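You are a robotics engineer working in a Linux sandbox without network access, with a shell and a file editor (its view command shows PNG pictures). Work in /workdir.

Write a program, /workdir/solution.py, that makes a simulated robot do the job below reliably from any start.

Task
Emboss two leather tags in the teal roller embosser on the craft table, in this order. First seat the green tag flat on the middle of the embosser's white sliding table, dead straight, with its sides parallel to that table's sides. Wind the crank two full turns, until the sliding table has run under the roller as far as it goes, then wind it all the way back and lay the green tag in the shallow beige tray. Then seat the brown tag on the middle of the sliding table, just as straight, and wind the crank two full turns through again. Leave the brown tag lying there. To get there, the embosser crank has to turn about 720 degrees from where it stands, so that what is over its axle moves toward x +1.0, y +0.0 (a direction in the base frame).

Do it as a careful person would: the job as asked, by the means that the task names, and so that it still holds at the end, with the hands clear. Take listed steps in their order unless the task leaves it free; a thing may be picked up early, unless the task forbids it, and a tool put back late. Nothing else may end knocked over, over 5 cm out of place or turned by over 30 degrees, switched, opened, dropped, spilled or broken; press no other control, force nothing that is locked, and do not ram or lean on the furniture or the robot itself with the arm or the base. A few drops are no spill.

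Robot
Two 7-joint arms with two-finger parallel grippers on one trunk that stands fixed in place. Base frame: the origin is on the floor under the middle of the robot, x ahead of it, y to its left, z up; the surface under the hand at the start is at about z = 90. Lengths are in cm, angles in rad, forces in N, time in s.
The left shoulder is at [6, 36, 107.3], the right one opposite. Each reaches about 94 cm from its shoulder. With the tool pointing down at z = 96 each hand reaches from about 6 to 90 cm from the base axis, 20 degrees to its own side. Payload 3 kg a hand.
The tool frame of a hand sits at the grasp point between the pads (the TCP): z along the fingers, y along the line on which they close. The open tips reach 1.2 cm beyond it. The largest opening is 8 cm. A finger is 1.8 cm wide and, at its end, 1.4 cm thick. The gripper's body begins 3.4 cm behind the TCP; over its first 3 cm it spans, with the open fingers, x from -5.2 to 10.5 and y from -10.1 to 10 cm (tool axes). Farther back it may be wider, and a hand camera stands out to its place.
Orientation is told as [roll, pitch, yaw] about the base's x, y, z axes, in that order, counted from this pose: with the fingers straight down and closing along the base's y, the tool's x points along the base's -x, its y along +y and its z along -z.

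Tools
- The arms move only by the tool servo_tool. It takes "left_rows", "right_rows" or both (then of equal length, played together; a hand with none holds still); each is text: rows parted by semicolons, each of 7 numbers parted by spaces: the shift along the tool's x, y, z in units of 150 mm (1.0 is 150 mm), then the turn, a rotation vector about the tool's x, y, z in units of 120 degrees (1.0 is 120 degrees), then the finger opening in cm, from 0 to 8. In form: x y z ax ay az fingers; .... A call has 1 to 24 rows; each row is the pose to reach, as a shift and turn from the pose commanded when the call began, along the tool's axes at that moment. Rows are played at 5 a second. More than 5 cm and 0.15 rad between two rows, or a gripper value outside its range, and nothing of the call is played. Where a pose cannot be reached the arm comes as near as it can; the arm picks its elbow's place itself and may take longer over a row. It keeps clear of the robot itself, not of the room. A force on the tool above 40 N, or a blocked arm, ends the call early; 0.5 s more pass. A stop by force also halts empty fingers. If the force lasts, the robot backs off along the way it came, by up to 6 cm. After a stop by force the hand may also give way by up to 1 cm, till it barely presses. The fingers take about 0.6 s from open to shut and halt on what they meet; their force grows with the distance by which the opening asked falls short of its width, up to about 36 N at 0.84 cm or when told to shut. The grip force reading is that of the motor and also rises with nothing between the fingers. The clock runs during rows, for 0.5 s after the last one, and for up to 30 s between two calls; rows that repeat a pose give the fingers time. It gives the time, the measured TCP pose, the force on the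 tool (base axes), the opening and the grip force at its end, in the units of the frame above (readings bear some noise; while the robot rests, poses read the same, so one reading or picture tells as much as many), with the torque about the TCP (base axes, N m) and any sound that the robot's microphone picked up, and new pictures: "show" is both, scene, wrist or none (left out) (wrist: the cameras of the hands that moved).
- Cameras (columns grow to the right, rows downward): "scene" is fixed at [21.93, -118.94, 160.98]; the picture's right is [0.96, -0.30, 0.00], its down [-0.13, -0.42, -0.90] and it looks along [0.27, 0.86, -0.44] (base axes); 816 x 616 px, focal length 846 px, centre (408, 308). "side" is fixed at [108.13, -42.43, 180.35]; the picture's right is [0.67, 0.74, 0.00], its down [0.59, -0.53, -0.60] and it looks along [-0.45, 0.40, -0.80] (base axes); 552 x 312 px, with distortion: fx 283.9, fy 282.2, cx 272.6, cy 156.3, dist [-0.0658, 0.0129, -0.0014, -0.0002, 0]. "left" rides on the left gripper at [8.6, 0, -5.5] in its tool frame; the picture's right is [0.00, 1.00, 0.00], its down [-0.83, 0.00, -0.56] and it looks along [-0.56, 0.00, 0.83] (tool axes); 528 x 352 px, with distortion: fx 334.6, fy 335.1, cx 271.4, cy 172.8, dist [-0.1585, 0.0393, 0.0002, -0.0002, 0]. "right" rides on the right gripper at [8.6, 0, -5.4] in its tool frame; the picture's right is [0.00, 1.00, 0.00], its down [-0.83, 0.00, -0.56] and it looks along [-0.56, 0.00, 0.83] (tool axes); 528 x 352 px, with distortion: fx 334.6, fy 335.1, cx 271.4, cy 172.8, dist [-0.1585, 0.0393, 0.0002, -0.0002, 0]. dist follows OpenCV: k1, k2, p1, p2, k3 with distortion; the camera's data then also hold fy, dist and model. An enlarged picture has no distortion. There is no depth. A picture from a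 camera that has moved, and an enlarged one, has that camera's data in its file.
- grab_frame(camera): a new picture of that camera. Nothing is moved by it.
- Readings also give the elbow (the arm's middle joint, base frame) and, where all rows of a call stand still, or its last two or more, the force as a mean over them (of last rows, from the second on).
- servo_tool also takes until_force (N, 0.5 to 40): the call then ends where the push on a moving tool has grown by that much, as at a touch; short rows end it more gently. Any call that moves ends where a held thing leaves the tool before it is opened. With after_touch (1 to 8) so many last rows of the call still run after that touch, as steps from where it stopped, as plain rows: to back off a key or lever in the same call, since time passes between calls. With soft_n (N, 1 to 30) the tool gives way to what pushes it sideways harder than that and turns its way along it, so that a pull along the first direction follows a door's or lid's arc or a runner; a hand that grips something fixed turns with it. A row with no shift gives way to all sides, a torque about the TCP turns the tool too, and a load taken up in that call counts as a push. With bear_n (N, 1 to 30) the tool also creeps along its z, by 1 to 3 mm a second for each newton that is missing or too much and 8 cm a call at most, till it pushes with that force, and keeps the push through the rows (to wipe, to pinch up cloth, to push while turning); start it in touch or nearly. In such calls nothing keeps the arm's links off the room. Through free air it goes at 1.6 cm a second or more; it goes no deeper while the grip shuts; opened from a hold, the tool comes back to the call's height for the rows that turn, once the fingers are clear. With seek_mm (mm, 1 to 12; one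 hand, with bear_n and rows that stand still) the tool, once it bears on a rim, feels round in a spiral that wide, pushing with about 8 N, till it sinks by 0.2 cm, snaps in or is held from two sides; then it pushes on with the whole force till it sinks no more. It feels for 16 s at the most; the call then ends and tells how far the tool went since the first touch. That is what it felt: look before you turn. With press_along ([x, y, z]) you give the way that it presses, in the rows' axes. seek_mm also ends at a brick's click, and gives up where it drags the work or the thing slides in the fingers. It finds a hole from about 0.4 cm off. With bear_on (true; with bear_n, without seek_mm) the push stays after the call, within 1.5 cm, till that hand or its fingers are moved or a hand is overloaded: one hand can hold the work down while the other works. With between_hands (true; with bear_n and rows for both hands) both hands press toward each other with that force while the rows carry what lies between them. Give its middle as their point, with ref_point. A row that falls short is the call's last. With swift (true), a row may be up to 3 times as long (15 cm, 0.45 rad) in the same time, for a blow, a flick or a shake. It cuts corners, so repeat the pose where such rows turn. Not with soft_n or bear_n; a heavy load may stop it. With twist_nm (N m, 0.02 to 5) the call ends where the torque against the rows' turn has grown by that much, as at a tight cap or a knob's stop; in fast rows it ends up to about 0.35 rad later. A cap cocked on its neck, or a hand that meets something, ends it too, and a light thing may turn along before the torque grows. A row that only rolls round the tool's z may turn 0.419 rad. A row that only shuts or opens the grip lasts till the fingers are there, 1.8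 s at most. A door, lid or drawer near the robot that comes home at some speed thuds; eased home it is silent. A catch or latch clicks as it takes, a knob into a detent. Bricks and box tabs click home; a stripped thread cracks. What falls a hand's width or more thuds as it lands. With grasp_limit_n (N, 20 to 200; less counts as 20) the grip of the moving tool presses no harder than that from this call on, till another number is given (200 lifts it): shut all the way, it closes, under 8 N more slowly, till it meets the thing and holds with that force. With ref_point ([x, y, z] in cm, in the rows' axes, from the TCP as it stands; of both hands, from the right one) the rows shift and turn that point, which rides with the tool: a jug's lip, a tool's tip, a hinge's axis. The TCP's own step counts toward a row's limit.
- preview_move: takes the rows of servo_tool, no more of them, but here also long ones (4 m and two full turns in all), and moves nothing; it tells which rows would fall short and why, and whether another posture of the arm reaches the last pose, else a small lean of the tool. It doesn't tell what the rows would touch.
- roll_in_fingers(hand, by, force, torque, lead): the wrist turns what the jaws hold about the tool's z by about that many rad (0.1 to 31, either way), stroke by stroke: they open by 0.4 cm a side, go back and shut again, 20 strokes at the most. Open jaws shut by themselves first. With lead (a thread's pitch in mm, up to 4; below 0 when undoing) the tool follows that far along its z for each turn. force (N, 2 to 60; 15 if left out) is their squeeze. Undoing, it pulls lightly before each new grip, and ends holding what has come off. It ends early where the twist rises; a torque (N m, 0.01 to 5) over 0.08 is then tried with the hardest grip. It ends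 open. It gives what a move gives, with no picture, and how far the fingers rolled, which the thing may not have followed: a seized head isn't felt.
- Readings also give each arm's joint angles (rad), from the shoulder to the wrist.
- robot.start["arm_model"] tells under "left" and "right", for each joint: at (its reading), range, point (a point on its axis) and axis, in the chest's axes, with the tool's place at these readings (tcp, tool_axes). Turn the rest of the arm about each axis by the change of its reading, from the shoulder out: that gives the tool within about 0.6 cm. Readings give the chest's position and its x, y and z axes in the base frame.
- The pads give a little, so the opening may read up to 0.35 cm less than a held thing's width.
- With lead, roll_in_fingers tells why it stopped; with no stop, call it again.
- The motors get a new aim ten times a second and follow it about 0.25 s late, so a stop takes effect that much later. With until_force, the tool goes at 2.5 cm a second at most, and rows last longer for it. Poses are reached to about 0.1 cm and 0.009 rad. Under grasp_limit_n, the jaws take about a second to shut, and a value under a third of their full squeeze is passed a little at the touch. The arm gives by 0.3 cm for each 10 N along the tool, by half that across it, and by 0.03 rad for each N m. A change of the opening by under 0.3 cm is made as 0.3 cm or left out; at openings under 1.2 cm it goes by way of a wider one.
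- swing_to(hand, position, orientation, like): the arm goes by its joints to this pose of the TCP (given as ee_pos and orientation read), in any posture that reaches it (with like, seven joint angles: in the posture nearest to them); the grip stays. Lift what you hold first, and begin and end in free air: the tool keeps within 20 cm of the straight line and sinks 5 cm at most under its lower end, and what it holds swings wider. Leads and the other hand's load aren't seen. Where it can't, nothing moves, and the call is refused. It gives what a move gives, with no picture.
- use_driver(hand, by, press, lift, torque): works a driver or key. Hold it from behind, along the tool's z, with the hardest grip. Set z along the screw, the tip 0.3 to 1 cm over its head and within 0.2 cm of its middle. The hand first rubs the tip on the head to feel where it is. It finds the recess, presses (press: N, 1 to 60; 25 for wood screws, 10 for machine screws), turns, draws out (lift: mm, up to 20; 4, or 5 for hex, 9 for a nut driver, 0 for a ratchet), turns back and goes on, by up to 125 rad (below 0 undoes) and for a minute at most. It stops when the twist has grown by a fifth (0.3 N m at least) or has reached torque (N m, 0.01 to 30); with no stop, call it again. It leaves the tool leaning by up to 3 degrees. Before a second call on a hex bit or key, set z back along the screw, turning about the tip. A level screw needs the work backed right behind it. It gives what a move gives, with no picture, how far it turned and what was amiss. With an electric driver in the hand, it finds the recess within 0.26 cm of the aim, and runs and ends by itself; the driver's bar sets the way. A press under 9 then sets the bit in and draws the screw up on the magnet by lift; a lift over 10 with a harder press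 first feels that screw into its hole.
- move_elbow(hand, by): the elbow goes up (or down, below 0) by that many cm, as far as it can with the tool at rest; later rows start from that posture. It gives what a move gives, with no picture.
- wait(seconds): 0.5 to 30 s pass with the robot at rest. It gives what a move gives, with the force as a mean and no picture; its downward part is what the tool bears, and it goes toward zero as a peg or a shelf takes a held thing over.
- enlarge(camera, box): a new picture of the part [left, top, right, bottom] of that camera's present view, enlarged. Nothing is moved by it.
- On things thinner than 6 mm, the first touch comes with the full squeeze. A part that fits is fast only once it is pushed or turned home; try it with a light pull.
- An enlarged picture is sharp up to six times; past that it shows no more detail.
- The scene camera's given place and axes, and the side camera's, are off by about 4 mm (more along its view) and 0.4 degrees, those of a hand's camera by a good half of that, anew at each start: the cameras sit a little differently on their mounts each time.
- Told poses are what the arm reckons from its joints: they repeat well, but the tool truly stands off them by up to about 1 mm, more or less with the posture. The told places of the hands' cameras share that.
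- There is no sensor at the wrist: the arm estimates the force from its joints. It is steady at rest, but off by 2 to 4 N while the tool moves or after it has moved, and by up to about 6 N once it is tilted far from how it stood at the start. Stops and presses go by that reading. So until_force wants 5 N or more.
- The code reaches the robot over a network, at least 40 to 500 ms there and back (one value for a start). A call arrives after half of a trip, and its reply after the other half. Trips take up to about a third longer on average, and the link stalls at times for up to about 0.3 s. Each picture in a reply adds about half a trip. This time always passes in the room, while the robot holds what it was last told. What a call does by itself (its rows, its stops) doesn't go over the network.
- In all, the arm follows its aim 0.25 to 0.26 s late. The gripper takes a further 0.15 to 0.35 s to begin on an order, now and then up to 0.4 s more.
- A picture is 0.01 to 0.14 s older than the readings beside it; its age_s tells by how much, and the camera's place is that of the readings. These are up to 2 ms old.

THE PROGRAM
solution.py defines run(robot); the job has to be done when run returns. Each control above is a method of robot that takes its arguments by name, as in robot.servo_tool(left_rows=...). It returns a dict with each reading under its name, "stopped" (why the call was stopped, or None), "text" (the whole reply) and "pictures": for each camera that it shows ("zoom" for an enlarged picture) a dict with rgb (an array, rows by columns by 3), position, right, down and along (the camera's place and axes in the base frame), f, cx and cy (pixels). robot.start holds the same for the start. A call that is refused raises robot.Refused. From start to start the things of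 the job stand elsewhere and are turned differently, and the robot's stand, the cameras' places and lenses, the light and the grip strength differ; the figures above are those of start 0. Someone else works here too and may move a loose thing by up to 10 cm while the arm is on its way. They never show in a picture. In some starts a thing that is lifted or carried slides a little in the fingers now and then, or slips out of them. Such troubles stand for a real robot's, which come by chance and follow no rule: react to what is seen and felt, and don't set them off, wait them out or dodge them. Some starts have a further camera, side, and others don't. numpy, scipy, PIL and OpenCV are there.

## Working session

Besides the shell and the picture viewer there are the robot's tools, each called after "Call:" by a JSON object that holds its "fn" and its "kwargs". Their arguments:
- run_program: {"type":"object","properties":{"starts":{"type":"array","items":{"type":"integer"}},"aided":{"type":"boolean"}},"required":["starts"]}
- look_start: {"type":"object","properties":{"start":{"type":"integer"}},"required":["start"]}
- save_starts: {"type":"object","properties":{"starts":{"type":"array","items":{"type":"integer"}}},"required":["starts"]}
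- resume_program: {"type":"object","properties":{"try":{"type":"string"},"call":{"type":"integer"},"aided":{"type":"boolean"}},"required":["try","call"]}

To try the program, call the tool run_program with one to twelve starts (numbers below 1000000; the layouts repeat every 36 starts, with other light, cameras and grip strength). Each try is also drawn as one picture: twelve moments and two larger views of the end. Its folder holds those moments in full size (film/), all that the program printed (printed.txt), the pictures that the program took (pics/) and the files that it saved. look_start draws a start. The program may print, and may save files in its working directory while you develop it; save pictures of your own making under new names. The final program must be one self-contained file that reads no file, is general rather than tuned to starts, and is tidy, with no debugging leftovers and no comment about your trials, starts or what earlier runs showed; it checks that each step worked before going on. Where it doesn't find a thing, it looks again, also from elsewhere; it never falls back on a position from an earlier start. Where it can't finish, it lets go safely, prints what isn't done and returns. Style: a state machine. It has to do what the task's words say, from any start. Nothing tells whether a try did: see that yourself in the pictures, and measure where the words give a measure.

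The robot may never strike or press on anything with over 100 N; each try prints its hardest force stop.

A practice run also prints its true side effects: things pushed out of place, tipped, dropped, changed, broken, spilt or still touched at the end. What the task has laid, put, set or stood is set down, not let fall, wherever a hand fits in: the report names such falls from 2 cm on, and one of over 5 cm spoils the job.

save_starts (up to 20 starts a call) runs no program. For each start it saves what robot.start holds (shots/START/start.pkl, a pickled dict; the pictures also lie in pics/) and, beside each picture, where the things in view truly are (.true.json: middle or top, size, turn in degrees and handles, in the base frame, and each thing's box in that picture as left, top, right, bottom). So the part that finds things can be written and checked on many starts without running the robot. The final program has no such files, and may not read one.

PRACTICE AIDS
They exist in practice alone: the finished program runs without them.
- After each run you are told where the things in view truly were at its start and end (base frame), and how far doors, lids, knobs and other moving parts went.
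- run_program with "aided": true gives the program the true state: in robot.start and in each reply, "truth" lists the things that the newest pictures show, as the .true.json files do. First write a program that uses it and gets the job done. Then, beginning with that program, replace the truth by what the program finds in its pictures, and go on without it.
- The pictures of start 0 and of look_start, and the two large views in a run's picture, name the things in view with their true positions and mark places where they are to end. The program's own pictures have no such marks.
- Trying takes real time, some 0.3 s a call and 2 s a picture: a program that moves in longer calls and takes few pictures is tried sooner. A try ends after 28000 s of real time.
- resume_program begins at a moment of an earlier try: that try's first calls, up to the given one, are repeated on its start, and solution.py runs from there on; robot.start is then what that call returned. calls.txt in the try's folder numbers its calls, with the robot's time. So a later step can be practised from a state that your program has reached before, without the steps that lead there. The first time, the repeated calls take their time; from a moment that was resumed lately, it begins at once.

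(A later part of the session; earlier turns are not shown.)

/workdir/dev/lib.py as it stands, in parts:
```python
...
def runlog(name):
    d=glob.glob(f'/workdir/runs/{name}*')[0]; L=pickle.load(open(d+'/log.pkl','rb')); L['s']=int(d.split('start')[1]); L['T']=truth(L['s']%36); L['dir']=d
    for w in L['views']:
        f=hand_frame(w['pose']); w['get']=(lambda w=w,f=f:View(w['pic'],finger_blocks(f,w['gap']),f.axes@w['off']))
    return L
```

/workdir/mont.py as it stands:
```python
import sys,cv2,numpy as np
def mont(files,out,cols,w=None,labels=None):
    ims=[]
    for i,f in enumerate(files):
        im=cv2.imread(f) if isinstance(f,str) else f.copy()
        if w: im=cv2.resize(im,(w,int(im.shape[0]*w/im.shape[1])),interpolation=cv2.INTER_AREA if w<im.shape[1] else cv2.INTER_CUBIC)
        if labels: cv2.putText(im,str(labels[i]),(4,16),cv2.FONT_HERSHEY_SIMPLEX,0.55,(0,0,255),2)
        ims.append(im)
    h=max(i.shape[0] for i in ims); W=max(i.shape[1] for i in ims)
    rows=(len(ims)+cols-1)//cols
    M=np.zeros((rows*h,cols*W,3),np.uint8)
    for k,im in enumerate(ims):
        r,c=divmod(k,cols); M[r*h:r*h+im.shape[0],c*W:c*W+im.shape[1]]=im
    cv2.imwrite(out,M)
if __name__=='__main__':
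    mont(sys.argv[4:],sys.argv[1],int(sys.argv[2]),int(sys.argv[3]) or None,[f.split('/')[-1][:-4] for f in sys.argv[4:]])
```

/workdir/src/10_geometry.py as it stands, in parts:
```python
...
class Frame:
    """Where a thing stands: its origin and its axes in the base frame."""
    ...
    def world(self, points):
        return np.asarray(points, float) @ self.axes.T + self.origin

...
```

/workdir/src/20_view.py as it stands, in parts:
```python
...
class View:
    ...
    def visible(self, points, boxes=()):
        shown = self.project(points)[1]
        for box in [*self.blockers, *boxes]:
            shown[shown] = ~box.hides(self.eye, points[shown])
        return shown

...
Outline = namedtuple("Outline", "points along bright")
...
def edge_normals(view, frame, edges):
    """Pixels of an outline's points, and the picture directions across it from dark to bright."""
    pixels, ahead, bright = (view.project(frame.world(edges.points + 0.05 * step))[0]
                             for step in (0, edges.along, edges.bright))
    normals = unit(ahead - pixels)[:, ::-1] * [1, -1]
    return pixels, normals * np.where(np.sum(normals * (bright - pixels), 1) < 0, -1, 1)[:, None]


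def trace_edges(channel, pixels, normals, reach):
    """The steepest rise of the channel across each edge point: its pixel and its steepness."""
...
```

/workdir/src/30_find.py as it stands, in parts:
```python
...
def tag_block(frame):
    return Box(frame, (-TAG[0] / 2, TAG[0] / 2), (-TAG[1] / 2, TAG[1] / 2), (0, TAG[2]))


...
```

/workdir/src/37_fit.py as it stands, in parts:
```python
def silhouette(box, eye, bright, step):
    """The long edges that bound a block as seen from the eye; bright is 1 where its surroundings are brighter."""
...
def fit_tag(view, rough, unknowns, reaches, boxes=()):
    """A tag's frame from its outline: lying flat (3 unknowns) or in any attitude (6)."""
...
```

```bash
cd /workdir && cat src/70_bench.py src/80_job.py; cat dev/hook.py dev/lib.py
```

```text
# ---------------------------------------------------------------- the bench: what is known, looking and travelling

class Bench:
    """What the robot knows about the things on the table, and the moves that every step needs."""

    def __init__(self, robot):
        self.robot = robot
        self.hands = {side: Hand(robot, name) for name, side in SIDES.items()}
        self.parked = set()
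        self.embosser = self.press = self.tray = None
        self.tags = {}
        self.crank = 0.0
        self.table_points = []

    # What stands where

    @property
    def seat(self):
        return Frame(self.embosser.world([SEAT, 0, PLATE]), self.embosser.yaw)

    def machines(self):
        blocks = press_blocks(self.press) if self.press else []
        if self.embosser:
            blocks += embosser_blocks(self.embosser, TRAVEL * self.crank / FULL_WIND)
        return blocks

    def blocks(self, but=()):
        """All that the arms have to keep clear of, leaving out the named things."""
        blocks = [Box(Frame((0, 0, TABLE), 0), (-200, 200), (-200, 200), (-5, 0)), *self.machines()]
        if self.embosser and "crank" not in but:
            blocks += crank_blocks(self.embosser, self.crank)
        if self.tray and "tray" not in but:
            blocks += tray_walls(self.tray)
        return blocks + [tag_block(tag) for colour, tag in self.tags.items() if colour not in but]

    def stands_on_table(self, block):
        self.table_points.extend(block.corners()[:, :2])

    def on_table(self, point, margin=2.0):
        """Whether a point lies among the things that stand on the table, so that it is on the table too."""
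        hull = cv2.convexHull(np.array(self.table_points, np.float32))
        return cv2.pointPolygonTest(hull, (float(point[0]), float(point[1])), True) > -margin

    def in_tray(self, point, margin=0.0):
        return self.tray is not None and np.all(np.abs(self.tray.local(point)[:2]) < TRAY[:2] / 2 - margin)

    # Moving

    def travel(self, hand, goal, gap=None, but=(), comfort=3.0):
        """Takes a hand to a pose through free air, with the other hand out of the way."""
        self.park(self.hands[-hand.side])
        if not self.go(hand, goal, gap, but, comfort):
            raise Stuck(f"no clear way for the {hand.name} hand")

    def go(self, hand, goal, gap=None, but=(), comfort=3.0):
        balls = np.vstack([hand.balls, hand_balls(hand.gap if gap is None else gap)[:6]])
        rows = route(hand.side, hand.pose, within_twist(hand.side, goal), balls, self.blocks(but), comfort)
        if rows is None:
            return False
        self.parked.discard(hand.side)
        if not hand.follow(rows, gap):
            raise Stuck(f"the {hand.name} hand was stopped on its way")
        return True

    def park(self, hand):
        if hand.side in self.parked:
            return
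        for outward, radius in itertools.product((0.3, 0.6, 0.0, 0.9), (40, 33)):
            yaw = hand.side * outward
            pose = np.r_[(shoulder_of(hand.side) + radius * heading(yaw))[:2], TABLE + 38, 0, 0, yaw]
            if room(hand.side, pose, hand.balls, self.blocks())[0] > 5 and self.go(hand, pose):
                self.parked.add(hand.side)
                return
        raise Stuck(f"no place to park the {hand.name} hand")

    # Looking

    def room_views(self):
        names = [name for name in self.robot.start["pictures"] if name not in SIDES]
        return [View(self.robot.grab_frame(camera=name)["pictures"][name]) for name in names]

    def look_at(self, target, distance, yaws=None, sides=(1, -1)):
        """Brings a hand's camera to bear on a point; gives the hand and what it sees."""
        options = []
        for side in sides:
            hand = self.hands[side]
            facing = azimuth(side, target) + np.array([0, -0.6, 0.6]) if yaws is None else yaws
            looks = grid((distance, 0.8 * distance), (0.3, 0.15, 0, -0.2, -0.4), facing)
            poses = within_twist(side, look_poses(target, looks))
            cost = (pose_cost(side, poses, OPEN, self.blocks(), 0) + 10 * (1 - looks[:, 0] / distance)
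                    + 4 * (0.3 - looks[:, 1]) + 0.03 * stretch(hand.pose, poses)
                    + 3 * np.maximum(4 - room(side, poses, hand_balls(OPEN), self.blocks()), 0))
            options += [(value, side, pose) for value, pose in zip(cost, poses) if np.isfinite(value)]
        for _, side, pose in sorted(options, key=lambda option: option[0])[:6]:
            hand = self.hands[side]
            self.park(self.hands[-side])
            if self.go(hand, pose, OPEN):
                return hand, hand.view()
        raise Stuck("no pose to look from")

    def see_plate(self, view, boxes=()):
        rough, _ = match_looks([view], EMBOSSER_LOOKS, self.embosser.origin, 28, 0.35,
                               self.embosser.yaw + np.radians(np.arange(-12, 13, 1.5)))
        fits = [fit_plate(view, start, boxes) for start in (self.embosser, rough)]
        frame, fit = min(fits, key=lambda pair: pair[1].scatter)
        print("   plate", np.round(fit[1:], 2), end="")  #DEV
        if fit.support < 0.8 or fit.count < 120:
            return False
        self.embosser = frame
        return True

    def see_tray(self, views, centre, radius):
        frame, score = find_tray(views, self.machines(), centre, radius)
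        print("   tray score %.2f" % score, end="")  #DEV
        if score < 0.3:
            return False
        if self.tray:
            frame = Frame(frame.origin, self.tray.yaw + wrap(frame.yaw - self.tray.yaw, np.pi))
        self.tray = frame
        return True

    def look_at_tray(self, sides=(1, -1)):
        """Measures the tray from above, and looks for it all around if it has gone."""
        for _ in range(2):
            aim = self.tray.origin
            _, view = self.look_at(aim, 44, sides=sides)
            if self.see_tray([view], aim, 30) and np.linalg.norm(self.tray.origin - aim) < 6:
                return view
            self.see_tray([view, *self.room_views()], aim, 45)
        raise Stuck("the tray is not to be seen")

    def spot_tag(self, views, colour, centre, radius):
        """Notes roughly where a tag shows in the views."""
        frame, score = match_tag(views, colour, 0, self.machines(), centre, radius, 0.5)
        if score > 0.45:
            self.tags[colour] = frame
        return score > 0.45

    def see_tag(self, view, colour, centre, radius):
        """Measures a tag that lies flat on the table, in the tray or on the white table."""
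        for level in (0, PLATE):
            hiding = higher_than(self.machines(), TABLE + level)
            rough, score = match_tag([view], colour, level, hiding, centre, radius, 0.25 if radius < 20 else 0.4)
            if level and np.any(np.abs(self.seat.local(rough.origin)[:2]) > PLATE_SIDE):
                continue
            if not level and self.in_tray(rough.origin):
                rough = rough.moved(dz=0.2)
            frame, fit = fit_tag(view, rough, 3, (10, 5, 3), hiding)
            print("   tag", level, "%.2f" % score, np.round(fit[1:], 2), end="")  #DEV
            if score > 0.45 and fit.support > 0.7 and fit.count > 70:
                self.tags[colour] = frame
                return True
        return False


# ---------------------------------------------------------------- the state machine

Step = namedtuple("Step", "state colour target text")
STEPS = [Step("survey", None, None, "find the embosser, the tray and the tags"),
         Step("find_tag", "green", "seat", "seat the green tag on the sliding table"),
         Step("clear_tray", None, FULL_WIND, "wind the green tag through"),
         Step("clear_tray", None, 0.0, "wind the sliding table back"),
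         Step("find_tag", "green", "tray", "lay the green tag in the tray"),
         Step("find_tag", "brown", "seat", "seat the brown tag on the sliding table"),
         Step("clear_tray", None, FULL_WIND, "wind the brown tag through"),
         Step("return_tray", None, None, "put the tray back where it stood")]
MOST_VISITS, MOST_SETBACKS = 10, 5
TOUCH = 6.0


class Job:
    """Each state is a method that does one part of the work, checks it and names the next state."""

    def __init__(self, robot):
        self.bench = Bench(robot)
        self.steps = list(STEPS)
        self.visits = Counter()
        self.views = []
        self.hand = self.plan = None
        self.holding = self.caged = False
        self.tray_shift = np.zeros(3)

    @property
    def step(self):
        return self.steps[0]

    def run(self):
        state = "first_look"
        while state:
            self.visits[state] += 1
            try:
                if self.visits[state] > MOST_VISITS:
                    raise Stuck(f"{state} keeps failing")
                state = getattr(self, state)()
            except (Stuck, self.bench.robot.Refused) as trouble:
                print(f"Setback in {state}: {trouble}")
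                self.visits["setbacks"] += 1
                if state == "finish":
                    break
                state = "recover" if self.visits["setbacks"] < MOST_SETBACKS else "finish"
        for step in self.steps:
            print(f"Not done: {step.text}.")

    def step_done(self):
        print(f"Done: {self.steps.pop(0).text}.")
        self.visits.clear()
        return self.step.state if self.steps else "finish"

    def recover(self):
        self.let_go()
        return self.step.state

    def finish(self):
        self.let_go()
        for hand in sorted(self.bench.hands.values(), key=lambda hand: hand is not self.hand):
            self.bench.park(hand)

    def let_go(self):
        """Frees the working hand: sets a held tag down, opens and lifts."""
        hand = self.hand
        if self.caged:
            self.leave_crank()
        elif hand:
            if self.holding and self.has_tag():
                hand.move(raised(hand.pose, TABLE + TIP - 0.3 - hand.pose[2]), 0.25, until_force=TOUCH)
            if self.holding:
                self.tag_left_hand()
            hand.grip(min(max(hand.gap + 1.5, PINCH_GAP), OPEN), grasp_limit_n=200)
            hand.move(raised(hand.pose, 3), 0.5, until_force=15)

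    # Finding the things

    def first_look(self):
        bench = self.bench
        pictures = bench.robot.start["pictures"]
        self.views = [View(picture) for name, picture in pictures.items() if name not in SIDES]
        for hand in bench.hands.values():
            hand.calibrate(pictures[hand.name])
            self.views.append(hand.view(pictures[hand.name]))
        return "survey"

    def survey(self):
        bench = self.bench
        bench.press = find_machine(self.views, PRESS_LOOKS, 0.3)
        bench.embosser = find_machine(self.views, EMBOSSER_LOOKS, 0.7)
        if bench.embosser is None:
            return "look_around"
        self.views.append(bench.look_at(bench.embosser.world([-3, -38, 0]), 46)[1])
        bench.press = find_machine(self.views[-1:] + self.views, PRESS_LOOKS, 0.5)
        self.views.append(bench.look_at(bench.seat.origin, 26, [bench.embosser.yaw])[1])
        if not bench.see_plate(self.views[-1]):
            raise Stuck("the white table's edges are not clear")
        found = [bench.see_tray(self.views, bench.embosser.origin, 65),
                 *(bench.spot_tag(self.views, colour, bench.embosser.origin, 70) for colour in TAG_COLOURS)]
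        if not all(found):
            return "look_around"
        for block in (*bench.machines(), tray_block(bench.tray), *map(tag_block, bench.tags.values())):
            if block.low[2] == 0:
                bench.stands_on_table(block)
        return self.step_done()

    def look_around(self):
        """Takes in another part of the table from high up, with the arms out of the room cameras' way."""
        bench = self.bench
        spots = ((55, 15), (55, -15), (55, 45), (50, -45), (80, 0), (35, 0))
        self.views.append(bench.look_at(np.r_[spots[self.visits["look_around"] % len(spots)], TABLE], 50)[1])
        self.views += bench.room_views()
        return "survey"

    # Carrying a tag

    def goals(self):
        """Where the step's tag may be laid, each with a cost."""
        bench = self.bench
        if self.step.target == "seat":
            return [(0.0, bench.seat)]
        spots = grid((0, -3, 3, -5.5, 5.5), (0, -2.5, 2.5), [0.2])
        return [(0.4 * np.hypot(*spot[:2]) + 0.5 * abs(turn), Frame(bench.tray.world(spot), bench.embosser.yaw + turn))
                for spot in spots for turn in np.radians((0, -35, 35, -75, 75))]

    def plan_tag(self, sides=(1, -1)):
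        bench, colour = self.bench, self.step.colour
        self.plan = plan_carry(bench.tags[colour], self.goals(), bench.blocks([colour]), sides)
        return self.plan

    def find_tag(self):
        """Looks at the tag where it was last known to be; failing that, more widely."""
        bench, colour = self.bench, self.step.colour
        if self.step.target == "tray" and self.visits["find_tag"] == 1:
            bench.look_at_tray()
        last, plan = bench.tags[colour].origin, self.plan_tag()
        if plan:
            _, view = bench.look_at(last, 27, [plan.start[5]], [plan.side])
        else:
            _, view = bench.look_at(last, 27)
        return "pick_tag" if bench.see_tag(view, colour, last, 19) else "seek_tag"

    def seek_tag(self):
        bench, colour = self.bench, self.step.colour
        last = bench.tags[colour].origin
        aside = 12 * heading(2.4 * self.visits["seek_tag"]) * (self.visits["seek_tag"] > 1)
        _, view = bench.look_at(last + aside, 45)
        if bench.see_tag(view, colour, last, 40):
            return "find_tag"
        return "find_tag" if bench.spot_tag([view, *bench.room_views()], colour, last, 70) else "seek_tag"

    def pick_tag(self):
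        bench, colour = self.bench, self.step.colour
        if not self.plan_tag():
            return "drag_tag"
        self.hand = hand = bench.hands[self.plan.side]
        planned = bench.tags[colour]
        bench.travel(hand, raised(self.plan.start, HOVER), GRASP_GAP, comfort=2.0)
        if not bench.see_tag(hand.view(), colour, planned.origin, 12):
            return "find_tag"
        if not self.plan_tag([hand.side]) or stretch(hand.pose, within_twist(hand.side, raised(self.plan.start, HOVER))) > 1.5:
            return "pick_tag"
        pick = self.plan.start
        hand.move(raised(pick, 1.0), 0.6, until_force=12)
        touched = not hand.move(raised(pick, -0.5), 0.15, until_force=TOUCH)
        print("   touch", touched, (hand.pose - pick)[:3].round(2), hand.force, end="")  #DEV
        if not touched or hand.pose[2] > pick[2] + 0.27:
            hand.move(raised(hand.pose, HOVER), 0.6)
            return "find_tag"
        hand.move(raised(hand.pose, 0.07), 0.1)
        hand.grip(0)
        self.holding = True
        if self.has_tag():
            hand.move(raised(hand.pose, HOVER), 0.5)
< truncated lines 331-354 >
...def carry_tag(self):
        bench, hand, colour = self.bench, self.hand, self.step.colour
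        edge = hand_frame(hand.pose).local(self.held_tag().world(footprint(TAG, 0.2)))
        hand.load = np.c_[edge, np.full(len(edge), 0.2)]
        try:
            bench.travel(hand, raised(self.plan.end, HOVER if self.step.target == "seat" else TRAY[2] + 1.5),
                         but=[colour], comfort=1.5)
        except Stuck:
            if self.has_tag() and "held" not in (hand.reading["stopped"] or ""):
                raise
            hand.grip(0)
        return "lay_tag" if self.has_tag() else "lost_tag"

    def lay_tag(self):
        """Sees how the tag sits in the fingers, lowers it until it touches, and lets go."""
        bench, hand, put = self.bench, self.hand, self.plan.end
        expected = self.held_tag()
        tag, fit = fit_tag(hand.view(), expected, 6, (30, 15, 8, 4))
        print("   in hand", np.round(fit[1:], 2), expected.local(tag.origin).round(2), np.degrees([tag.roll, tag.pitch, tag.yaw - expected.yaw]).round(2), end="")  #DEV
        if fit.support > 0.7 and self.step.target == "seat":
            turn = bench.seat.axes @ tag.axes.T
            put = np.r_[bench.seat.origin + turn @ (hand.pose[:3] - tag.origin),
                        Rotation.from_matrix(turn @ hand_axes(hand.pose)).as_euler("xyz")]
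        hand.move(raised(put, 0.8), 0.5, until_force=12)
        touched = not hand.move(raised(put, -0.5), 0.15, until_force=TOUCH)
        print("   touch", touched, (hand.pose - within_twist(hand.side, put)).round(3), hand.force, end="")  #DEV
        if not self.has_tag():
            return "lost_tag"
        if hand.pose[2] > put[2] + 0.7:
            raise Stuck("the tag met something before it was down")
        laid = self.held_tag()
        hand.grip(GRASP_GAP)
        self.tag_left_hand()
        bench.tags[self.step.colour] = laid
        hand.move(raised(hand.pose, HOVER if self.step.target == "seat" else TRAY[2] + 1.5), 0.6)
        return "check_seat" if self.step.target == "seat" else "check_tray"

    def check_seat(self):
        bench, colour = self.bench, self.step.colour
        _, view = bench.look_at(bench.seat.origin, 22, [bench.embosser.yaw], [self.hand.side])
        if not bench.see_plate(view) or not bench.see_tag(view, colour, bench.seat.origin, 19):
            return "seek_tag"
        tag = bench.tags[colour]
        off = np.linalg.norm(tag.origin - bench.seat.origin)
        askew = np.degrees(abs(wrap(tag.yaw - bench.seat.yaw, np.pi)))
        print(f"The {colour} tag lies {off:.2f} cm off the middle and {askew:.2f} degrees off straight.")
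        slack = 1 + 0.5 * (self.visits["check_seat"] - 1)
        return self.step_done() if off < 0.35 * slack and askew < 0.8 * slack else "pick_tag"

    def check_tray(self):
        bench, colour = self.bench, self.step.colour
        view = bench.look_at_tray([self.hand.side])
        if not bench.see_tag(view, colour, bench.tags[colour].origin, 19):
            return "seek_tag"
        inside = all(bench.in_tray(corner) for corner in tag_block(bench.tags[colour]).corners())
        return self.step_done() if inside else "pick_tag"

    def drag_tag(self):
        """Draws a tag that cannot be gripped where it lies to a better spot, with the fingertips on its face."""
        bench, colour = self.bench, self.step.colour
        plan = plan_drag(bench.tags[colour], self.goals(), bench.blocks([colour]), (1, -1), bench.on_table)
        if plan is None:
            raise Stuck(f"the {colour} tag is out of the hands' reach")
        self.hand = hand = bench.hands[plan.side]
        bench.travel(hand, raised(plan.start, HOVER), DRAG_GAP, comfort=2.0)
        hand.move(raised(plan.start, 0.6), 0.6, until_force=12)
        if not hand.move(raised(plan.start, -0.25), 0.12, until_force=TOUCH):
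            shift = np.r_[(plan.end - plan.start)[:2], 0, 0, 0, 0]
            hand.move(hand.pose + shift, 0.5, bear_n=8, press_along=(-UP @ hand_axes(hand.pose) @ TOOL_DOWN).tolist())
            bench.tags[colour] = bench.tags[colour].moved(*shift[:2])
        hand.move(raised(hand.pose, HOVER), 0.6)
        return "find_tag"

    # The tray

    def slide_tray(self, wanted, sweep):
        bench = self.bench
        fixed = bench.machines() + [tag_block(tag) for tag in bench.tags.values() if not bench.in_tray(tag.origin)]
        plan = plan_slide(bench.tray, wanted, sweep, fixed, bench.blocks(["tray"]), (1, -1),
                          lambda point: bench.on_table(point, 6.0))
        if plan is None:
            raise Stuck("the tray cannot be slid")
        side, poses, goal = plan
        self.hand = hand = bench.hands[side]
        bench.travel(hand, raised(poses[0], 3.5), PINCH_GAP, comfort=2.0)
        if not hand.move(poses[0], 0.4, until_force=8):
            raise Stuck("the fingers met the tray's rim")
        hand.grip(0, grasp_limit_n=20)
        start, before = hand.pose, bench.tray
        slid = hand.follow(poses[1:], until_force=15)
        share = 1.0 if slid else min(stretch(start, hand.pose) / stretch(poses[0], poses[-1]), 1.0)
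        move = share * np.r_[(goal.origin - before.origin)[:2], goal.yaw - before.yaw]
        hand.grip(3.0, grasp_limit_n=200)
        hand.move(raised(hand.pose, 3.5), 0.6)
        bench.tray = before.moved(*move)
        inside = [colour for colour, tag in bench.tags.items() if tray_block(before).distance(tag.origin) <= 0]
        for colour in inside:
            tag = bench.tags[colour]
            bench.tags[colour] = Frame(bench.tray.world(before.local(tag.origin)), tag.yaw + move[2])
        bench.look_at_tray([side])
        self.tray_shift += np.r_[(bench.tray.origin - before.origin)[:2], bench.tray.yaw - before.yaw]

    def clear_tray(self):
        """The handle dips below the tray's rim, so a tray that stands in its way is slid aside for the time."""
        bench = self.bench
        if self.caged:
            return "wind"
        crank = plan_crank(bench.embosser, bench.blocks(["crank", "tray"]), (1, -1))
        if crank is None:
            raise Stuck("the crank is out of the hands' reach")
        if self.visits["clear_tray"] == 1 or self.visits["setbacks"]:
            bench.look_at_tray()
        print("   room %.1f" % room_for_crank(bench.tray, crank[1]), end="")  #DEV
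        if room_for_crank(bench.tray, crank[1]) < 0.8:
            self.slide_tray(bench.tray, crank[1])
            return "clear_tray"
        self.hand = bench.hands[crank[0]]
        return "take_crank"

    def return_tray(self):
        bench, tries = self.bench, self.visits["return_tray"]
        if np.hypot(*self.tray_shift[:2]) + 9 * abs(self.tray_shift[2]) < (0.5 if tries == 1 else 2.5):
            return self.step_done()
        if tries == 1 or self.visits["setbacks"]:
            bench.look_at_tray()
        self.slide_tray(bench.tray.moved(*-self.tray_shift), None)
        return "return_tray"

    # The crank

    def crank_path(self, angles, lift=0.0):
        poses = crank_poses(self.hand.side, self.bench.embosser, angles, lift)
        if poses is None:
            raise Stuck("the crank is out of the hand's reach")
        return poses

    def take_crank(self):
        """Lowers the open fingers round the handle and closes the pads under it, so that it can turn in them."""
        bench, hand = self.bench, self.hand
        way = self.crank_path(bench.crank, span(CAGE_LIFT, 0, 0.4))
        bench.travel(hand, way[0], CAGE_OPEN, comfort=2.0)
        if not hand.follow(way[1:], until_force=8):
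            raise Stuck("the fingers met the crank")
        hand.grip(CAGE_GAP)
        self.caged = True
        print("   cage gap", hand.gap, hand.force, end="")  #DEV
        if hand.gap > CAGE_GAP + 0.6:
            raise Stuck("the pads closed on the handle, not under it")
        return "wind"

    def leave_crank(self):
        self.hand.grip(CAGE_OPEN)
        self.caged = False
        self.hand.follow(self.crank_path(self.bench.crank, span(0, CAGE_LIFT, 0.6)), until_force=15)

    def hand_angle(self, near):
        """The crank angle at which the caging hand stands, counted to the turn that is nearest to near."""
        u, _, height = self.bench.embosser.local(hand_frame(self.hand.pose).world([0, 0, CAGE_DEPTH]))
        return near + wrap(np.arctan2(u, height - AXLE) - near)

    def turn_crank(self, end, step, force):
        """Leads the handle round to an angle.  False if something held it back before."""
        bench = self.bench
        angles = span(bench.crank, end, step)[1:]
        for part in np.array_split(angles, -(-len(angles) // 24)):
            free = self.hand.follow(self.crank_path(part), until_force=force)
            bench.crank = self.hand_angle(part.mean())
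            print(" %.0f" % np.degrees(bench.crank), self.hand.force.round(), end="")  #DEV
            if not free:
                return False
        return True

    def wind(self):
        """Winds on until the sliding table is felt to meet its stop."""
        bench, target = self.bench, self.step.target
        way = 1 if target else -1
        extra = 5 * (self.visits["wind"] - 1)
        if way * (target - bench.crank) > 0.3 and not self.turn_crank(target - way * 0.2, 0.13, min(14 + extra, 32)):
            return "wind"
        if self.turn_crank(target + way * 0.6, 0.025, min(8 + extra, 25)):
            self.turn_crank(target, 0.1, 20)
        elif way * (target - bench.crank) > 0.03:
            return "wind"
        else:
            self.turn_crank(bench.crank - way * 0.05, 0.05, 20)
        return "check_wind"

    def check_wind(self):
        bench, target = self.bench, self.step.target
        travel = plate_travel(self.hand.view(), bench.embosser)
        print("   travel %.1f" % travel, end="")  #DEV
        if abs(travel - TRAVEL * target / FULL_WIND) > 3.5:
            self.leave_crank()
            bench.crank = FULL_WIND * travel / TRAVEL
            raise Stuck("the sliding table did not follow the crank")
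        if self.steps[1].state != "clear_tray":
            self.leave_crank()
        bench.crank = target
        return self.step_done()


def run(robot):
    Job(robot).run()

# ---- dev hook
import pickle as _pk, time as _tm, traceback as _tb
_LOG={'views':[],'calls':[]}; _ST={'state':'','truth':{}}
class _Spy:
    def __init__(s,r): s._r=r; s.start=r.start; s.Refused=r.Refused; s.t=0; s.n=0
    def __getattr__(s,k):
        f=getattr(s._r,k)
        def g(**kw):
            r=f(**kw); s.n+=1; s.t=r.get('time_s',s.t)
            if k=='servo_tool':
                h='left' if 'left_rows' in kw else 'right'
                pose=np.r_[r[h+'_ee_pos'],r[h+'_orientation']]; e=arm_shape(SIDES[h],pose)[2]
                _LOG['calls'].append(dict(n=s.n,state=_ST['state'],h=h,pose=pose,F=r[h+'_force'],gap=r[h+'_finger_gap'],stop=r['stopped'],q=r[h+'_joint angles'],elbow=r[h+'_elbow'],de=np.linalg.norm(e-r[h+'_elbow']),t=s.t,text=r['text'] if r['stopped'] else ''))
                if r['stopped'] and 'as much as was asked' not in r['stopped']: print('\n  !!STOP',s.n,r['stopped'][:150],pose.round(2),r[h+'_force'])
            if k=='grab_frame': _ST['truth']=r.get('truth')
            return r
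        return g
_oview=Hand.view
def _view(self,picture=None):
    given=picture is not None
    if picture is None: picture=self.robot.grab_frame(camera=self.name)["pictures"][self.name]
    _LOG['views'].append(dict(state=_ST['state'],n=self.robot.n,hand=self.name,pic=picture,pose=self.pose,gap=self.gap,off=self.camera_offset.copy(),truth=_ST['truth']))
    return _oview(self,picture)
Hand.view=_view
def _fr(f): return None if f is None else [round(float(x),2) for x in (*f.origin,np.degrees(f.yaw))]
def _wrap(name):
    f=getattr(Job,name)
    def g(self):
        _ST['state']=name; r=self.bench.robot
        print('\n[%s c%d t%.0f]'%(name,r.n,r.t),end='',flush=True)
        out=f(self); b=self.bench
        if name in('survey','check_seat','check_tray','return_tray','find_tag'): print('\n    E',_fr(b.embosser),'press',_fr(b.press),'tray',_fr(b.tray),{k:_fr(v) for k,v in b.tags.items()},end='')
        return out
    setattr(Job,name,g)
for _n in 'survey look_around find_tag seek_tag pick_tag lost_tag carry_tag lay_tag check_seat check_tray drag_tag clear_tray return_tray take_crank wind check_wind recover finish'.split(): _wrap(_n)
def run(robot):
    s=_Spy(robot)
    try: Job(s).run()
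    finally:
        print('\nEND calls',s.n,'t',s.t,'max elbow dev %.1f'%max([c['de'] for c in _LOG['calls']] or [0]),'cpu %.0f'%_tm.process_time())
        _pk.dump(_LOG,open('log.pkl','wb'))
import sys,pickle,time,glob,json
sys.path.insert(0,'/workdir'); sys.path.insert(0,'/workdir/dev')
for _f in sorted(glob.glob('/workdir/src/*.py')): exec(compile(open(_f).read(),_f,'exec'))
from mont import mont
def truth(s):
    import truth as T
    L=T.layout(s)
    if 'tray' not in L:
        for f in glob.glob(f'/workdir/shots/{s}/pics/*.true.json'):
            for t in json.load(open(f))['things']:
                if t['name']=='finished work tray' and 'top' in t: L['tray']=(np.array(t['top'][:2]),np.radians(t['yaw']))
    o=L['o'].copy(); o[2]=90
    out={'E':Frame(o,L['yaw'])}; out['press']=Frame(out['E'].world([0,-57,0]),L['yaw'])
    if 'tray' in L: out['tray']=Frame([*L['tray'][0],90],L['tray'][1])
    for n,t in zip(('green','brown'),L['tags']): out[n]=Frame([*t['centre'][:2],90],np.radians(t['yaw']+90))
    return out
def start(s): return pickle.load(open(f'/workdir/shots/{s}/start.pkl','rb'))
def start_views(s,cal=True,side=True):
    d=start(s); V={}
    for k,p in d['pictures'].items():
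        if k in('left','right'):
            pose=np.r_[d[k+'_ee_pos'],d[k+'_orientation']]; f=hand_frame(pose)
            off=camera_offset(View(p),pose) if cal else np.zeros(3)
            V[k]=View(p,finger_blocks(f,8),f.axes@off)
        elif side or k!='side': V[k]=View(p)
    return V
def diff(a,b,per=2*np.pi):
    if a is None: return None
    return np.r_[b.local(a.origin)[:2],np.degrees(wrap(a.yaw-b.yaw,per))].round(2)
def bgr(v): return np.dstack([v.blue,v.green,v.red]).astype(np.uint8)
def drawboxes(v,boxes,im=None,col=(0,0,255),s=1):
    if im is None: im=cv2.resize(bgr(v),None,fx=s,fy=s,interpolation=cv2.INTER_CUBIC)
    for b in boxes:
        C=b.corners()
        for i in range(8):
            for j in range(i):
                if bin(i^j).count('1')==1:
                    px,ok=v.project(np.linspace(C[i],C[j],15)); px=(px[ok]+.5)*s-.5
                    if len(px)>1: cv2.polylines(im,[np.round(px*16).astype(np.int32)],False,col,1,cv2.LINE_AA,4)
    return im
def runlog(name):
    d=glob.glob(f'/workdir/runs/{name}*')[0]; L=pickle.load(open(d+'/log.pkl','rb')); L['s']=int(d.split('start')[1]); L['T']=truth(L['s']%36); L['dir']=d
    for w in L['views']:
        f=hand_frame(w['pose']); w['get']=(lambda w=w,f=f:View(w['pic'],finger_blocks(f,w['gap']),f.axes@w['off']))
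    return L
```

```bash
cd /workdir && sed -n 165,205p src/80_job.py
```

```text
        hand.move(raised(pick, 1.0), 0.6, until_force=12)
        touched = not hand.move(raised(pick, -0.5), 0.15, until_force=TOUCH)
        print("   touch", touched, (hand.pose - pick)[:3].round(2), hand.force, end="")  #DEV
        if not touched or hand.pose[2] > pick[2] + 0.27:
            hand.move(raised(hand.pose, HOVER), 0.6)
            return "find_tag"
        hand.move(raised(hand.pose, 0.07), 0.1)
        hand.grip(0)
        self.holding = True
        if self.has_tag():
            hand.move(raised(hand.pose, HOVER), 0.5)
        return "carry_tag" if self.has_tag() else "lost_tag"

    def has_tag(self):
        return abs(self.hand.gap - TAG[1]) < 0.5

    def held_tag(self):
        """Where the tag is in the fingers, if it has not slid."""
        pose = self.hand.pose
        goal = min((goal for _, goal in self.goals()), key=lambda goal: np.linalg.norm(goal.origin - self.plan.end[:3]))
        offset = Frame(self.plan.end[:3], self.plan.end[5]).local(goal.origin)
        return Frame(Frame(pose[:3], pose[5]).world(offset), pose[5])

    def tag_left_hand(self):
        self.holding = False
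        self.hand.load = np.zeros((0, 4))
        self.bench.tags[self.step.colour] = Frame([*self.hand.pose[:2], TABLE], self.hand.pose[5])

    def lost_tag(self):
        print("The tag is not in the fingers.")
        self.tag_left_hand()
        self.hand.move(raised(self.hand.pose, 2), 0.5, GRASP_GAP)
        return "find_tag"

    def carry_tag(self):
        bench, hand, colour = self.bench, self.hand, self.step.colour
        edge = hand_frame(hand.pose).local(self.held_tag().world(footprint(TAG, 0.2)))
        hand.load = np.c_[edge, np.full(len(edge), 0.2)]
        try:
            bench.travel(hand, raised(self.plan.end, HOVER if self.step.target == "seat" else TRAY[2] + 1.5),
                         but=[colour], comfort=1.5)
```

```bash
cd /workdir && cat runs/008*/printed.txt | cut -c1-260 | head -90; cat > /tmp/a.py <<'E'
exec(open('/workdir/dev/lib.py').read())
L=runlog('008')
for i,w in enumerate(L['views']): print(i,w['state'],w['n'],w['hand'],w['pose'].round(2),round(w['gap'],2))
E
python /tmp/a.py
```

```text
[survey c0 t0]   plate [1.00e+00 1.80e-01 1.97e+02]   tray score 1.21Done: find the embosser, the tray and the tags.

    E [64.91, 15.05, 90.0, 0.01] press [66.3, -40.7, 90.0, 3.0] tray [68.11, -8.75, 90.0, -1.0] {'green': [51.91, 34.55, 90.0, 30.0], 'brown': [43.91, 49.05, 90.0, 0.0]}
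[find_tag c6 t14]   tag 0 0.99 [  1.     0.28 180.  ]
    E [64.91, 15.05, 90.0, 0.01] press [66.3, -40.7, 90.0, 3.0] tray [68.11, -8.75, 90.0, -1.0] {'green': [51.76, 34.36, 90.0, 29.73], 'brown': [43.91, 49.05, 90.0, 0.0]}
[pick_tag c9 t26]   tag 0 1.00 [  0.78   0.97 180.  ]   touch True [0.01 0.01 0.  ] [ 0.2 -1.1 -0.8]
[carry_tag c16 t38]
[lay_tag c19 t51]   in hand [ 1.    0.25 99.  ] [ 0.06 -0.02 -0.12] [-0.41  0.31 -0.  ]   touch True [-0.001 -0.004 -0.103  0.002  0.003  0.002] [ 0.5 -1.  -1.1]
[check_seat c24 t58]   plate [  1.     0.31 197.  ]   tag 0 0.10 [ 0. inf  0.]   tag 5.0 0.96 [  1.     0.39 180.  ]The green tag lies 0.17 cm off the middle and 0.00 degrees off straight.
Done: seat the green tag on the sliding table.

    E [64.92, 15.08, 90.0, 0.06] press [66.3, -40.7, 90.0, 3.0] tray [68.11, -8.75, 90.0, -1.0] {'green': [53.25, 15.06, 95.0, 0.06], 'brown': [43.91, 49.05, 90.0, 0.0]}
[clear_tray c26 t60]   tray score 0.74   room -3.1   tray score 0.77
[clear_tray c37 t91]   room 1.6
[take_crank c37 t91]   cage gap 0.85 [-1.3 -0.3  3.2]
[wind c42 t109] 177 [ 1.  0. -0.] 354 [-4. -1.  0.] 532 [1. 0. 2.] 709 [-2.  1.  1.] 726 [-5.  0.  2.] 724 [-0. -1.  1.]
[check_wind c48 t148]   travel 14.3Done: wind the green tag through.

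[clear_tray c49 t148]
[wind c49 t148] 543 [-2.  0.  1.] 365 [ 2.  0. -0.] 188 [-2.  1.  2.] 129 [-1.  0.  0.]
[wind c53 t178] 11 [2. 1. 1.] -5 [4. 2. 2.] -4 [-0. -0.  3.]
[check_wind c56 t189]   travel 0.1Done: wind the sliding table back.

[find_tag c59 t194]   tray score 0.81   tag 0 0.16 [ 0.92  0.71 59.  ]   tag 5.0 0.85 [  1.     0.38 180.  ]
    E [64.92, 15.08, 90.0, 0.06] press [66.3, -40.7, 90.0, 3.0] tray [67.71, -17.75, 90.0, 0.0] {'green': [53.24, 14.96, 95.0, 0.32], 'brown': [43.91, 49.05, 90.0, 0.0]}
[pick_tag c63 t202]   tag 0 0.08 [ 0. inf  0.]   tag 5.0 0.87 [  0.78   0.98 180.  ]   touch True [-0.    0.03 -0.02] [-1.9  1.1  2.9]
[carry_tag c70 t214]
[lay_tag c72 t222]   in hand [  1.     0.16 141.  ] [ 0.1  -0.03 -0.15] [-0.16 -0.47  0.02]   touch True [0.056 0.025 0.25  0.002 0.002 0.001] [-0.3  0.2  1.3]
[check_tray c77 t232]   tray score 0.78   tag 0 0.91 [  1.     0.19 180.  ]Done: lay the green tag in the tray.

    E [64.92, 15.08, 90.0, 0.06] press [66.3, -40.7, 90.0, 3.0] tray [67.91, -17.95, 90.0, 0.0] {'green': [67.82, -17.69, 90.2, 0.2], 'brown': [43.91, 49.05, 90.0, 0.0]}
[find_tag c79 t235]   tag 0 1.00 [  1.     0.21 180.  ]
    E [64.92, 15.08, 90.0, 0.06] press [66.3, -40.7, 90.0, 3.0] tray [67.91, -17.95, 90.0, 0.0] {'green': [67.82, -17.69, 90.2, 0.2], 'brown': [43.7, 49.11, 90.0, 0.84]}
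[pick_tag c82 t244]   tag 0 1.00 [  0.81   0.92 180.  ]   touch True [-0.02 -0.02  0.01] [-0.7  0.9 -2.5]
[carry_tag c89 t255]
[lay_tag c90 t260]   in hand [  0.75   1.01 141.  ] [ 0.04 -0.03 -0.14] [-0.07  0.52  0.  ]   touch True [ 0.052 -0.013 -0.118  0.005  0.001  0.008] [-0.4 -0.5 -0.3]
[check_seat c95 t268]   plate [  1.     0.34 197.  ]   tag 0 0.10 [ 0. inf  0.]   tag 5.0 1.00 [  1.     0.48 180.  ]The brown tag lies 0.08 cm off the middle and 0.35 degrees off straight.
Done: seat the brown tag on the sliding table.

    E [64.96, 15.06, 90.0, 0.03] press [66.3, -40.7, 90.0, 3.0] tray [67.91, -17.95, 90.0, 0.0] {'green': [67.82, -17.69, 90.2, 0.2], 'brown': [53.38, 15.04, 95.0, 0.38]}
[clear_tray c97 t270]   tray score 0.77   room 2.4
[take_crank c100 t279]   cage gap 0.9 [ 0.1 -1.   0.8]
[wind c103 t289] 177 [2. 1. 0.] 354 [-2.  0.  1.] 532 [ 2. -0.  2.] 708 [-3.  1.  0.] 726 [-4.  1.  2.] 724 [0. 2. 1.]
[check_wind c109 t330]   travel 14.3Done: wind the brown tag through.

[return_tray c112 t335]   tray score 0.70   tray score 0.57
    E [64.96, 15.06, 90.0, 0.03] press [66.3, -40.7, 90.0, 3.0] tray [67.71, -8.35, 90.0, -1.0] {'green': [68.22, -8.9, 90.2, -0.8], 'brown': [53.38, 15.04, 95.0, 0.38]}
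[return_tray c125 t372]Done: put the tray back where it stood.

    E [64.96, 15.06, 90.0, 0.03] press [66.3, -40.7, 90.0, 3.0] tray [67.71, -8.35, 90.0, -1.0] {'green': [68.22, -8.9, 90.2, -0.8], 'brown': [53.38, 15.04, 95.0, 0.38]}
[finish c125 t372]
END calls 128 t 380.8 max elbow dev 11.2 cpu 22
0  0 left [ 46.56  38.04 129.35   0.     0.     0.  ] 8.0
1  0 right [ 55.58  -6.5  123.3   -0.     0.     0.  ] 8.0
2 survey 3 right [ 60.86 -22.29 127.61   0.     0.3   -0.36] 8.0
3 survey 6 left [ 55.81  15.17 112.81  -0.     0.3    0.  ] 8.0
4 find_tag 9 left [ 50.11  33.59 108.86  -0.     0.3   -2.62] 8.0
5 pick_tag 11 left [52.74 34.91 93.72  0.   -0.   -2.62] 7.7
6 lay_tag 20 left [52.21 15.   98.75 -0.    0.    0.  ] 5.9
7 check_seat 26 left [ 54.22  15.03 109.23   0.     0.15   0.  ] 8.0
8 clear_tray 28 left [ 58.83  -2.1  123.79  -0.     0.    -0.62] 8.0
9 clear_tray 37 left [ 54.69  -5.64 120.72  -0.    -0.2   -0.71] 7.97
10 check_wind 49 right [ 65.34  -4.32 105.43   0.     0.     1.57] 0.85
11 check_wind 57 right [ 6.4510e+01 -4.3000e+00  1.0535e+02 -0.0000e+00  1.0000e-02  1.5700e+00] 0.85
12 find_tag 61 right [ 63.83 -22.   125.    -0.     0.15   0.89] 7.97
13 find_tag 63 right [ 52.47  15.09 113.89  -0.     0.15  -0.  ] 7.97
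14 pick_tag 65 right [5.317e+01 1.496e+01 9.872e+01 0.000e+00 0.000e+00 1.000e-02] 7.67
15 lay_tag 73 right [ 67.62 -17.76  96.9    0.    -0.     0.  ] 5.9
16 check_tray 79 right [ 61.88 -19.39 125.09  -0.     0.15   0.29] 8.0
17 find_tag 82 left [ 45.91  49.11 108.79   0.     0.3   -0.  ] 7.97
18 pick_tag 84 left [ 4.379e+01  4.909e+01  9.373e+01  0.000e+00 -0.000e+00  1.000e-02] 7.67
19 lay_tag 91 left [53.5  15.05 98.6  -0.    0.   -0.  ] 5.9
20 check_seat 97 left [ 54.14  15.13 109.14  -0.     0.14   0.  ] 8.0
21 clear_tray 100 right [ 62.   -19.69 124.93   0.     0.15   0.28] 8.0
22 check_wind 110 right [ 65.4   -4.37 105.46   0.    -0.     1.57] 0.9
23 return_tray 114 right [ 63.93 -22.72 125.08   0.     0.15   0.88] 8.0
24 return_tray 125 left [ 58.89  -2.39 123.9    0.    -0.    -0.63] 8.0
```

```bash
cd /workdir && cat > /tmp/a.py <<'E'
exec(open('/workdir/dev/lib.py').read())
np.set_printoptions(suppress=True,linewidth=150)
L=runlog('008')
ims=[]
for i,col,lev in ((4,'green',0),(5,'green',0),(7,'green',5),(14,'green',5),(18,'brown',0)):
    v=L['views'][i]['get']()
    rough=L['T'][col] if lev==0 else Frame([53.25,15.06,95],0)
    fr,fit=fit_tag(v,rough,3,(10,5,3))
    ed=silhouette(tag_block(fr),v.eye,1,0.15)
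    sh=v.visible(fr.world(ed.points)); part=Outline(*(c[sh] for c in ed))
    px,n=edge_normals(v,fr,part); t,st=trace_edges(v.light,px,n,4)
    m=np.sum((t-px)*n,1); ppc=v.focal[0]/np.linalg.norm(fr.world(part.points)-v.eye,axis=1)
    print(i,fit)
    for b in np.unique(part.bright,axis=0):
        k=(part.bright==b).all(1); print('   ',b,k.sum(),'miss px %.2f sd %.2f  cm %.3f steep %.1f'%(m[k].mean(),m[k].std(),(m/ppc)[k].mean(),st[k].mean()))
E
python /tmp/a.py
```

```text
4 Fit(change=array([-0.00166375, -0.00045136,  0.00062672]), support=1.0, scatter=0.27821301019004574, count=180)
    [-1.  0. -1.] 35 miss px -0.26 sd 0.15  cm -0.021 steep 21.2
    [ 0. -1.  1.] 55 miss px -0.19 sd 0.15  cm -0.015 steep 22.6
    [0. 1. 1.] 55 miss px -0.17 sd 0.13  cm -0.014 steep 21.9
    [1. 0. 1.] 35 miss px -0.39 sd 0.27  cm -0.033 steep 21.3
5 Fit(change=array([-0.00254261, -0.00400737, -0.0014181 ]), support=0.7833333333333333, scatter=0.9677123864460878, count=180)
    [-1.  0. -1.] 35 miss px -0.08 sd 0.08  cm -0.002 steep 15.2
    [ 0. -1.  1.] 55 miss px -0.79 sd 0.14  cm -0.032 steep 13.7
    [0. 1. 1.] 55 miss px -0.96 sd 0.27  cm -0.038 steep 13.5
    [1. 0. 1.] 35 miss px -1.46 sd 0.09  cm -0.074 steep 22.2
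7 Fit(change=array([ 0.00256716,  0.00028388, -0.00003566]), support=1.0, scatter=0.38524237307555376, count=180)
    [-1.  0. -1.] 35 miss px -0.32 sd 0.13  cm -0.020 steep 28.5
    [ 0. -1.  1.] 55 miss px -0.34 sd 0.12  cm -0.023 steep 36.9
    [0. 1. 1.] 55 miss px -0.35 sd 0.13  cm -0.023 steep 30.8
    [1. 0. 1.] 35 miss px -0.50 sd 0.01  cm -0.035 steep 38.5
14 Fit(change=array([ 0.00045454, -0.00106084,  0.00054467]), support=0.7833333333333333, scatter=0.9726637213937104, count=180)
    [-1.  0. -1.] 35 miss px -0.13 sd 0.09  cm -0.004 steep 32.5
    [ 0. -1.  1.] 55 miss px -0.93 sd 0.22  cm -0.036 steep 32.1
    [0. 1. 1.] 55 miss px -0.88 sd 0.17  cm -0.035 steep 29.1
    [1. 0. 1.] 35 miss px -1.56 sd 0.18  cm -0.077 steep 44.9
18 Fit(change=array([0.00453841, 0.0011647 , 0.00035414]), support=0.8111111111111111, scatter=0.9182489988712841, count=180)
    [-1.  0.  1.] 35 miss px -1.50 sd 0.08  cm -0.072 steep 24.5
    [ 0. -1.  1.] 55 miss px -0.79 sd 0.14  cm -0.031 steep 14.2
    [0. 1. 1.] 55 miss px -0.72 sd 0.13  cm -0.028 steep 17.3
    [ 1.  0. -1.] 35 miss px -0.10 sd 0.12  cm -0.003 steep 13.0
```

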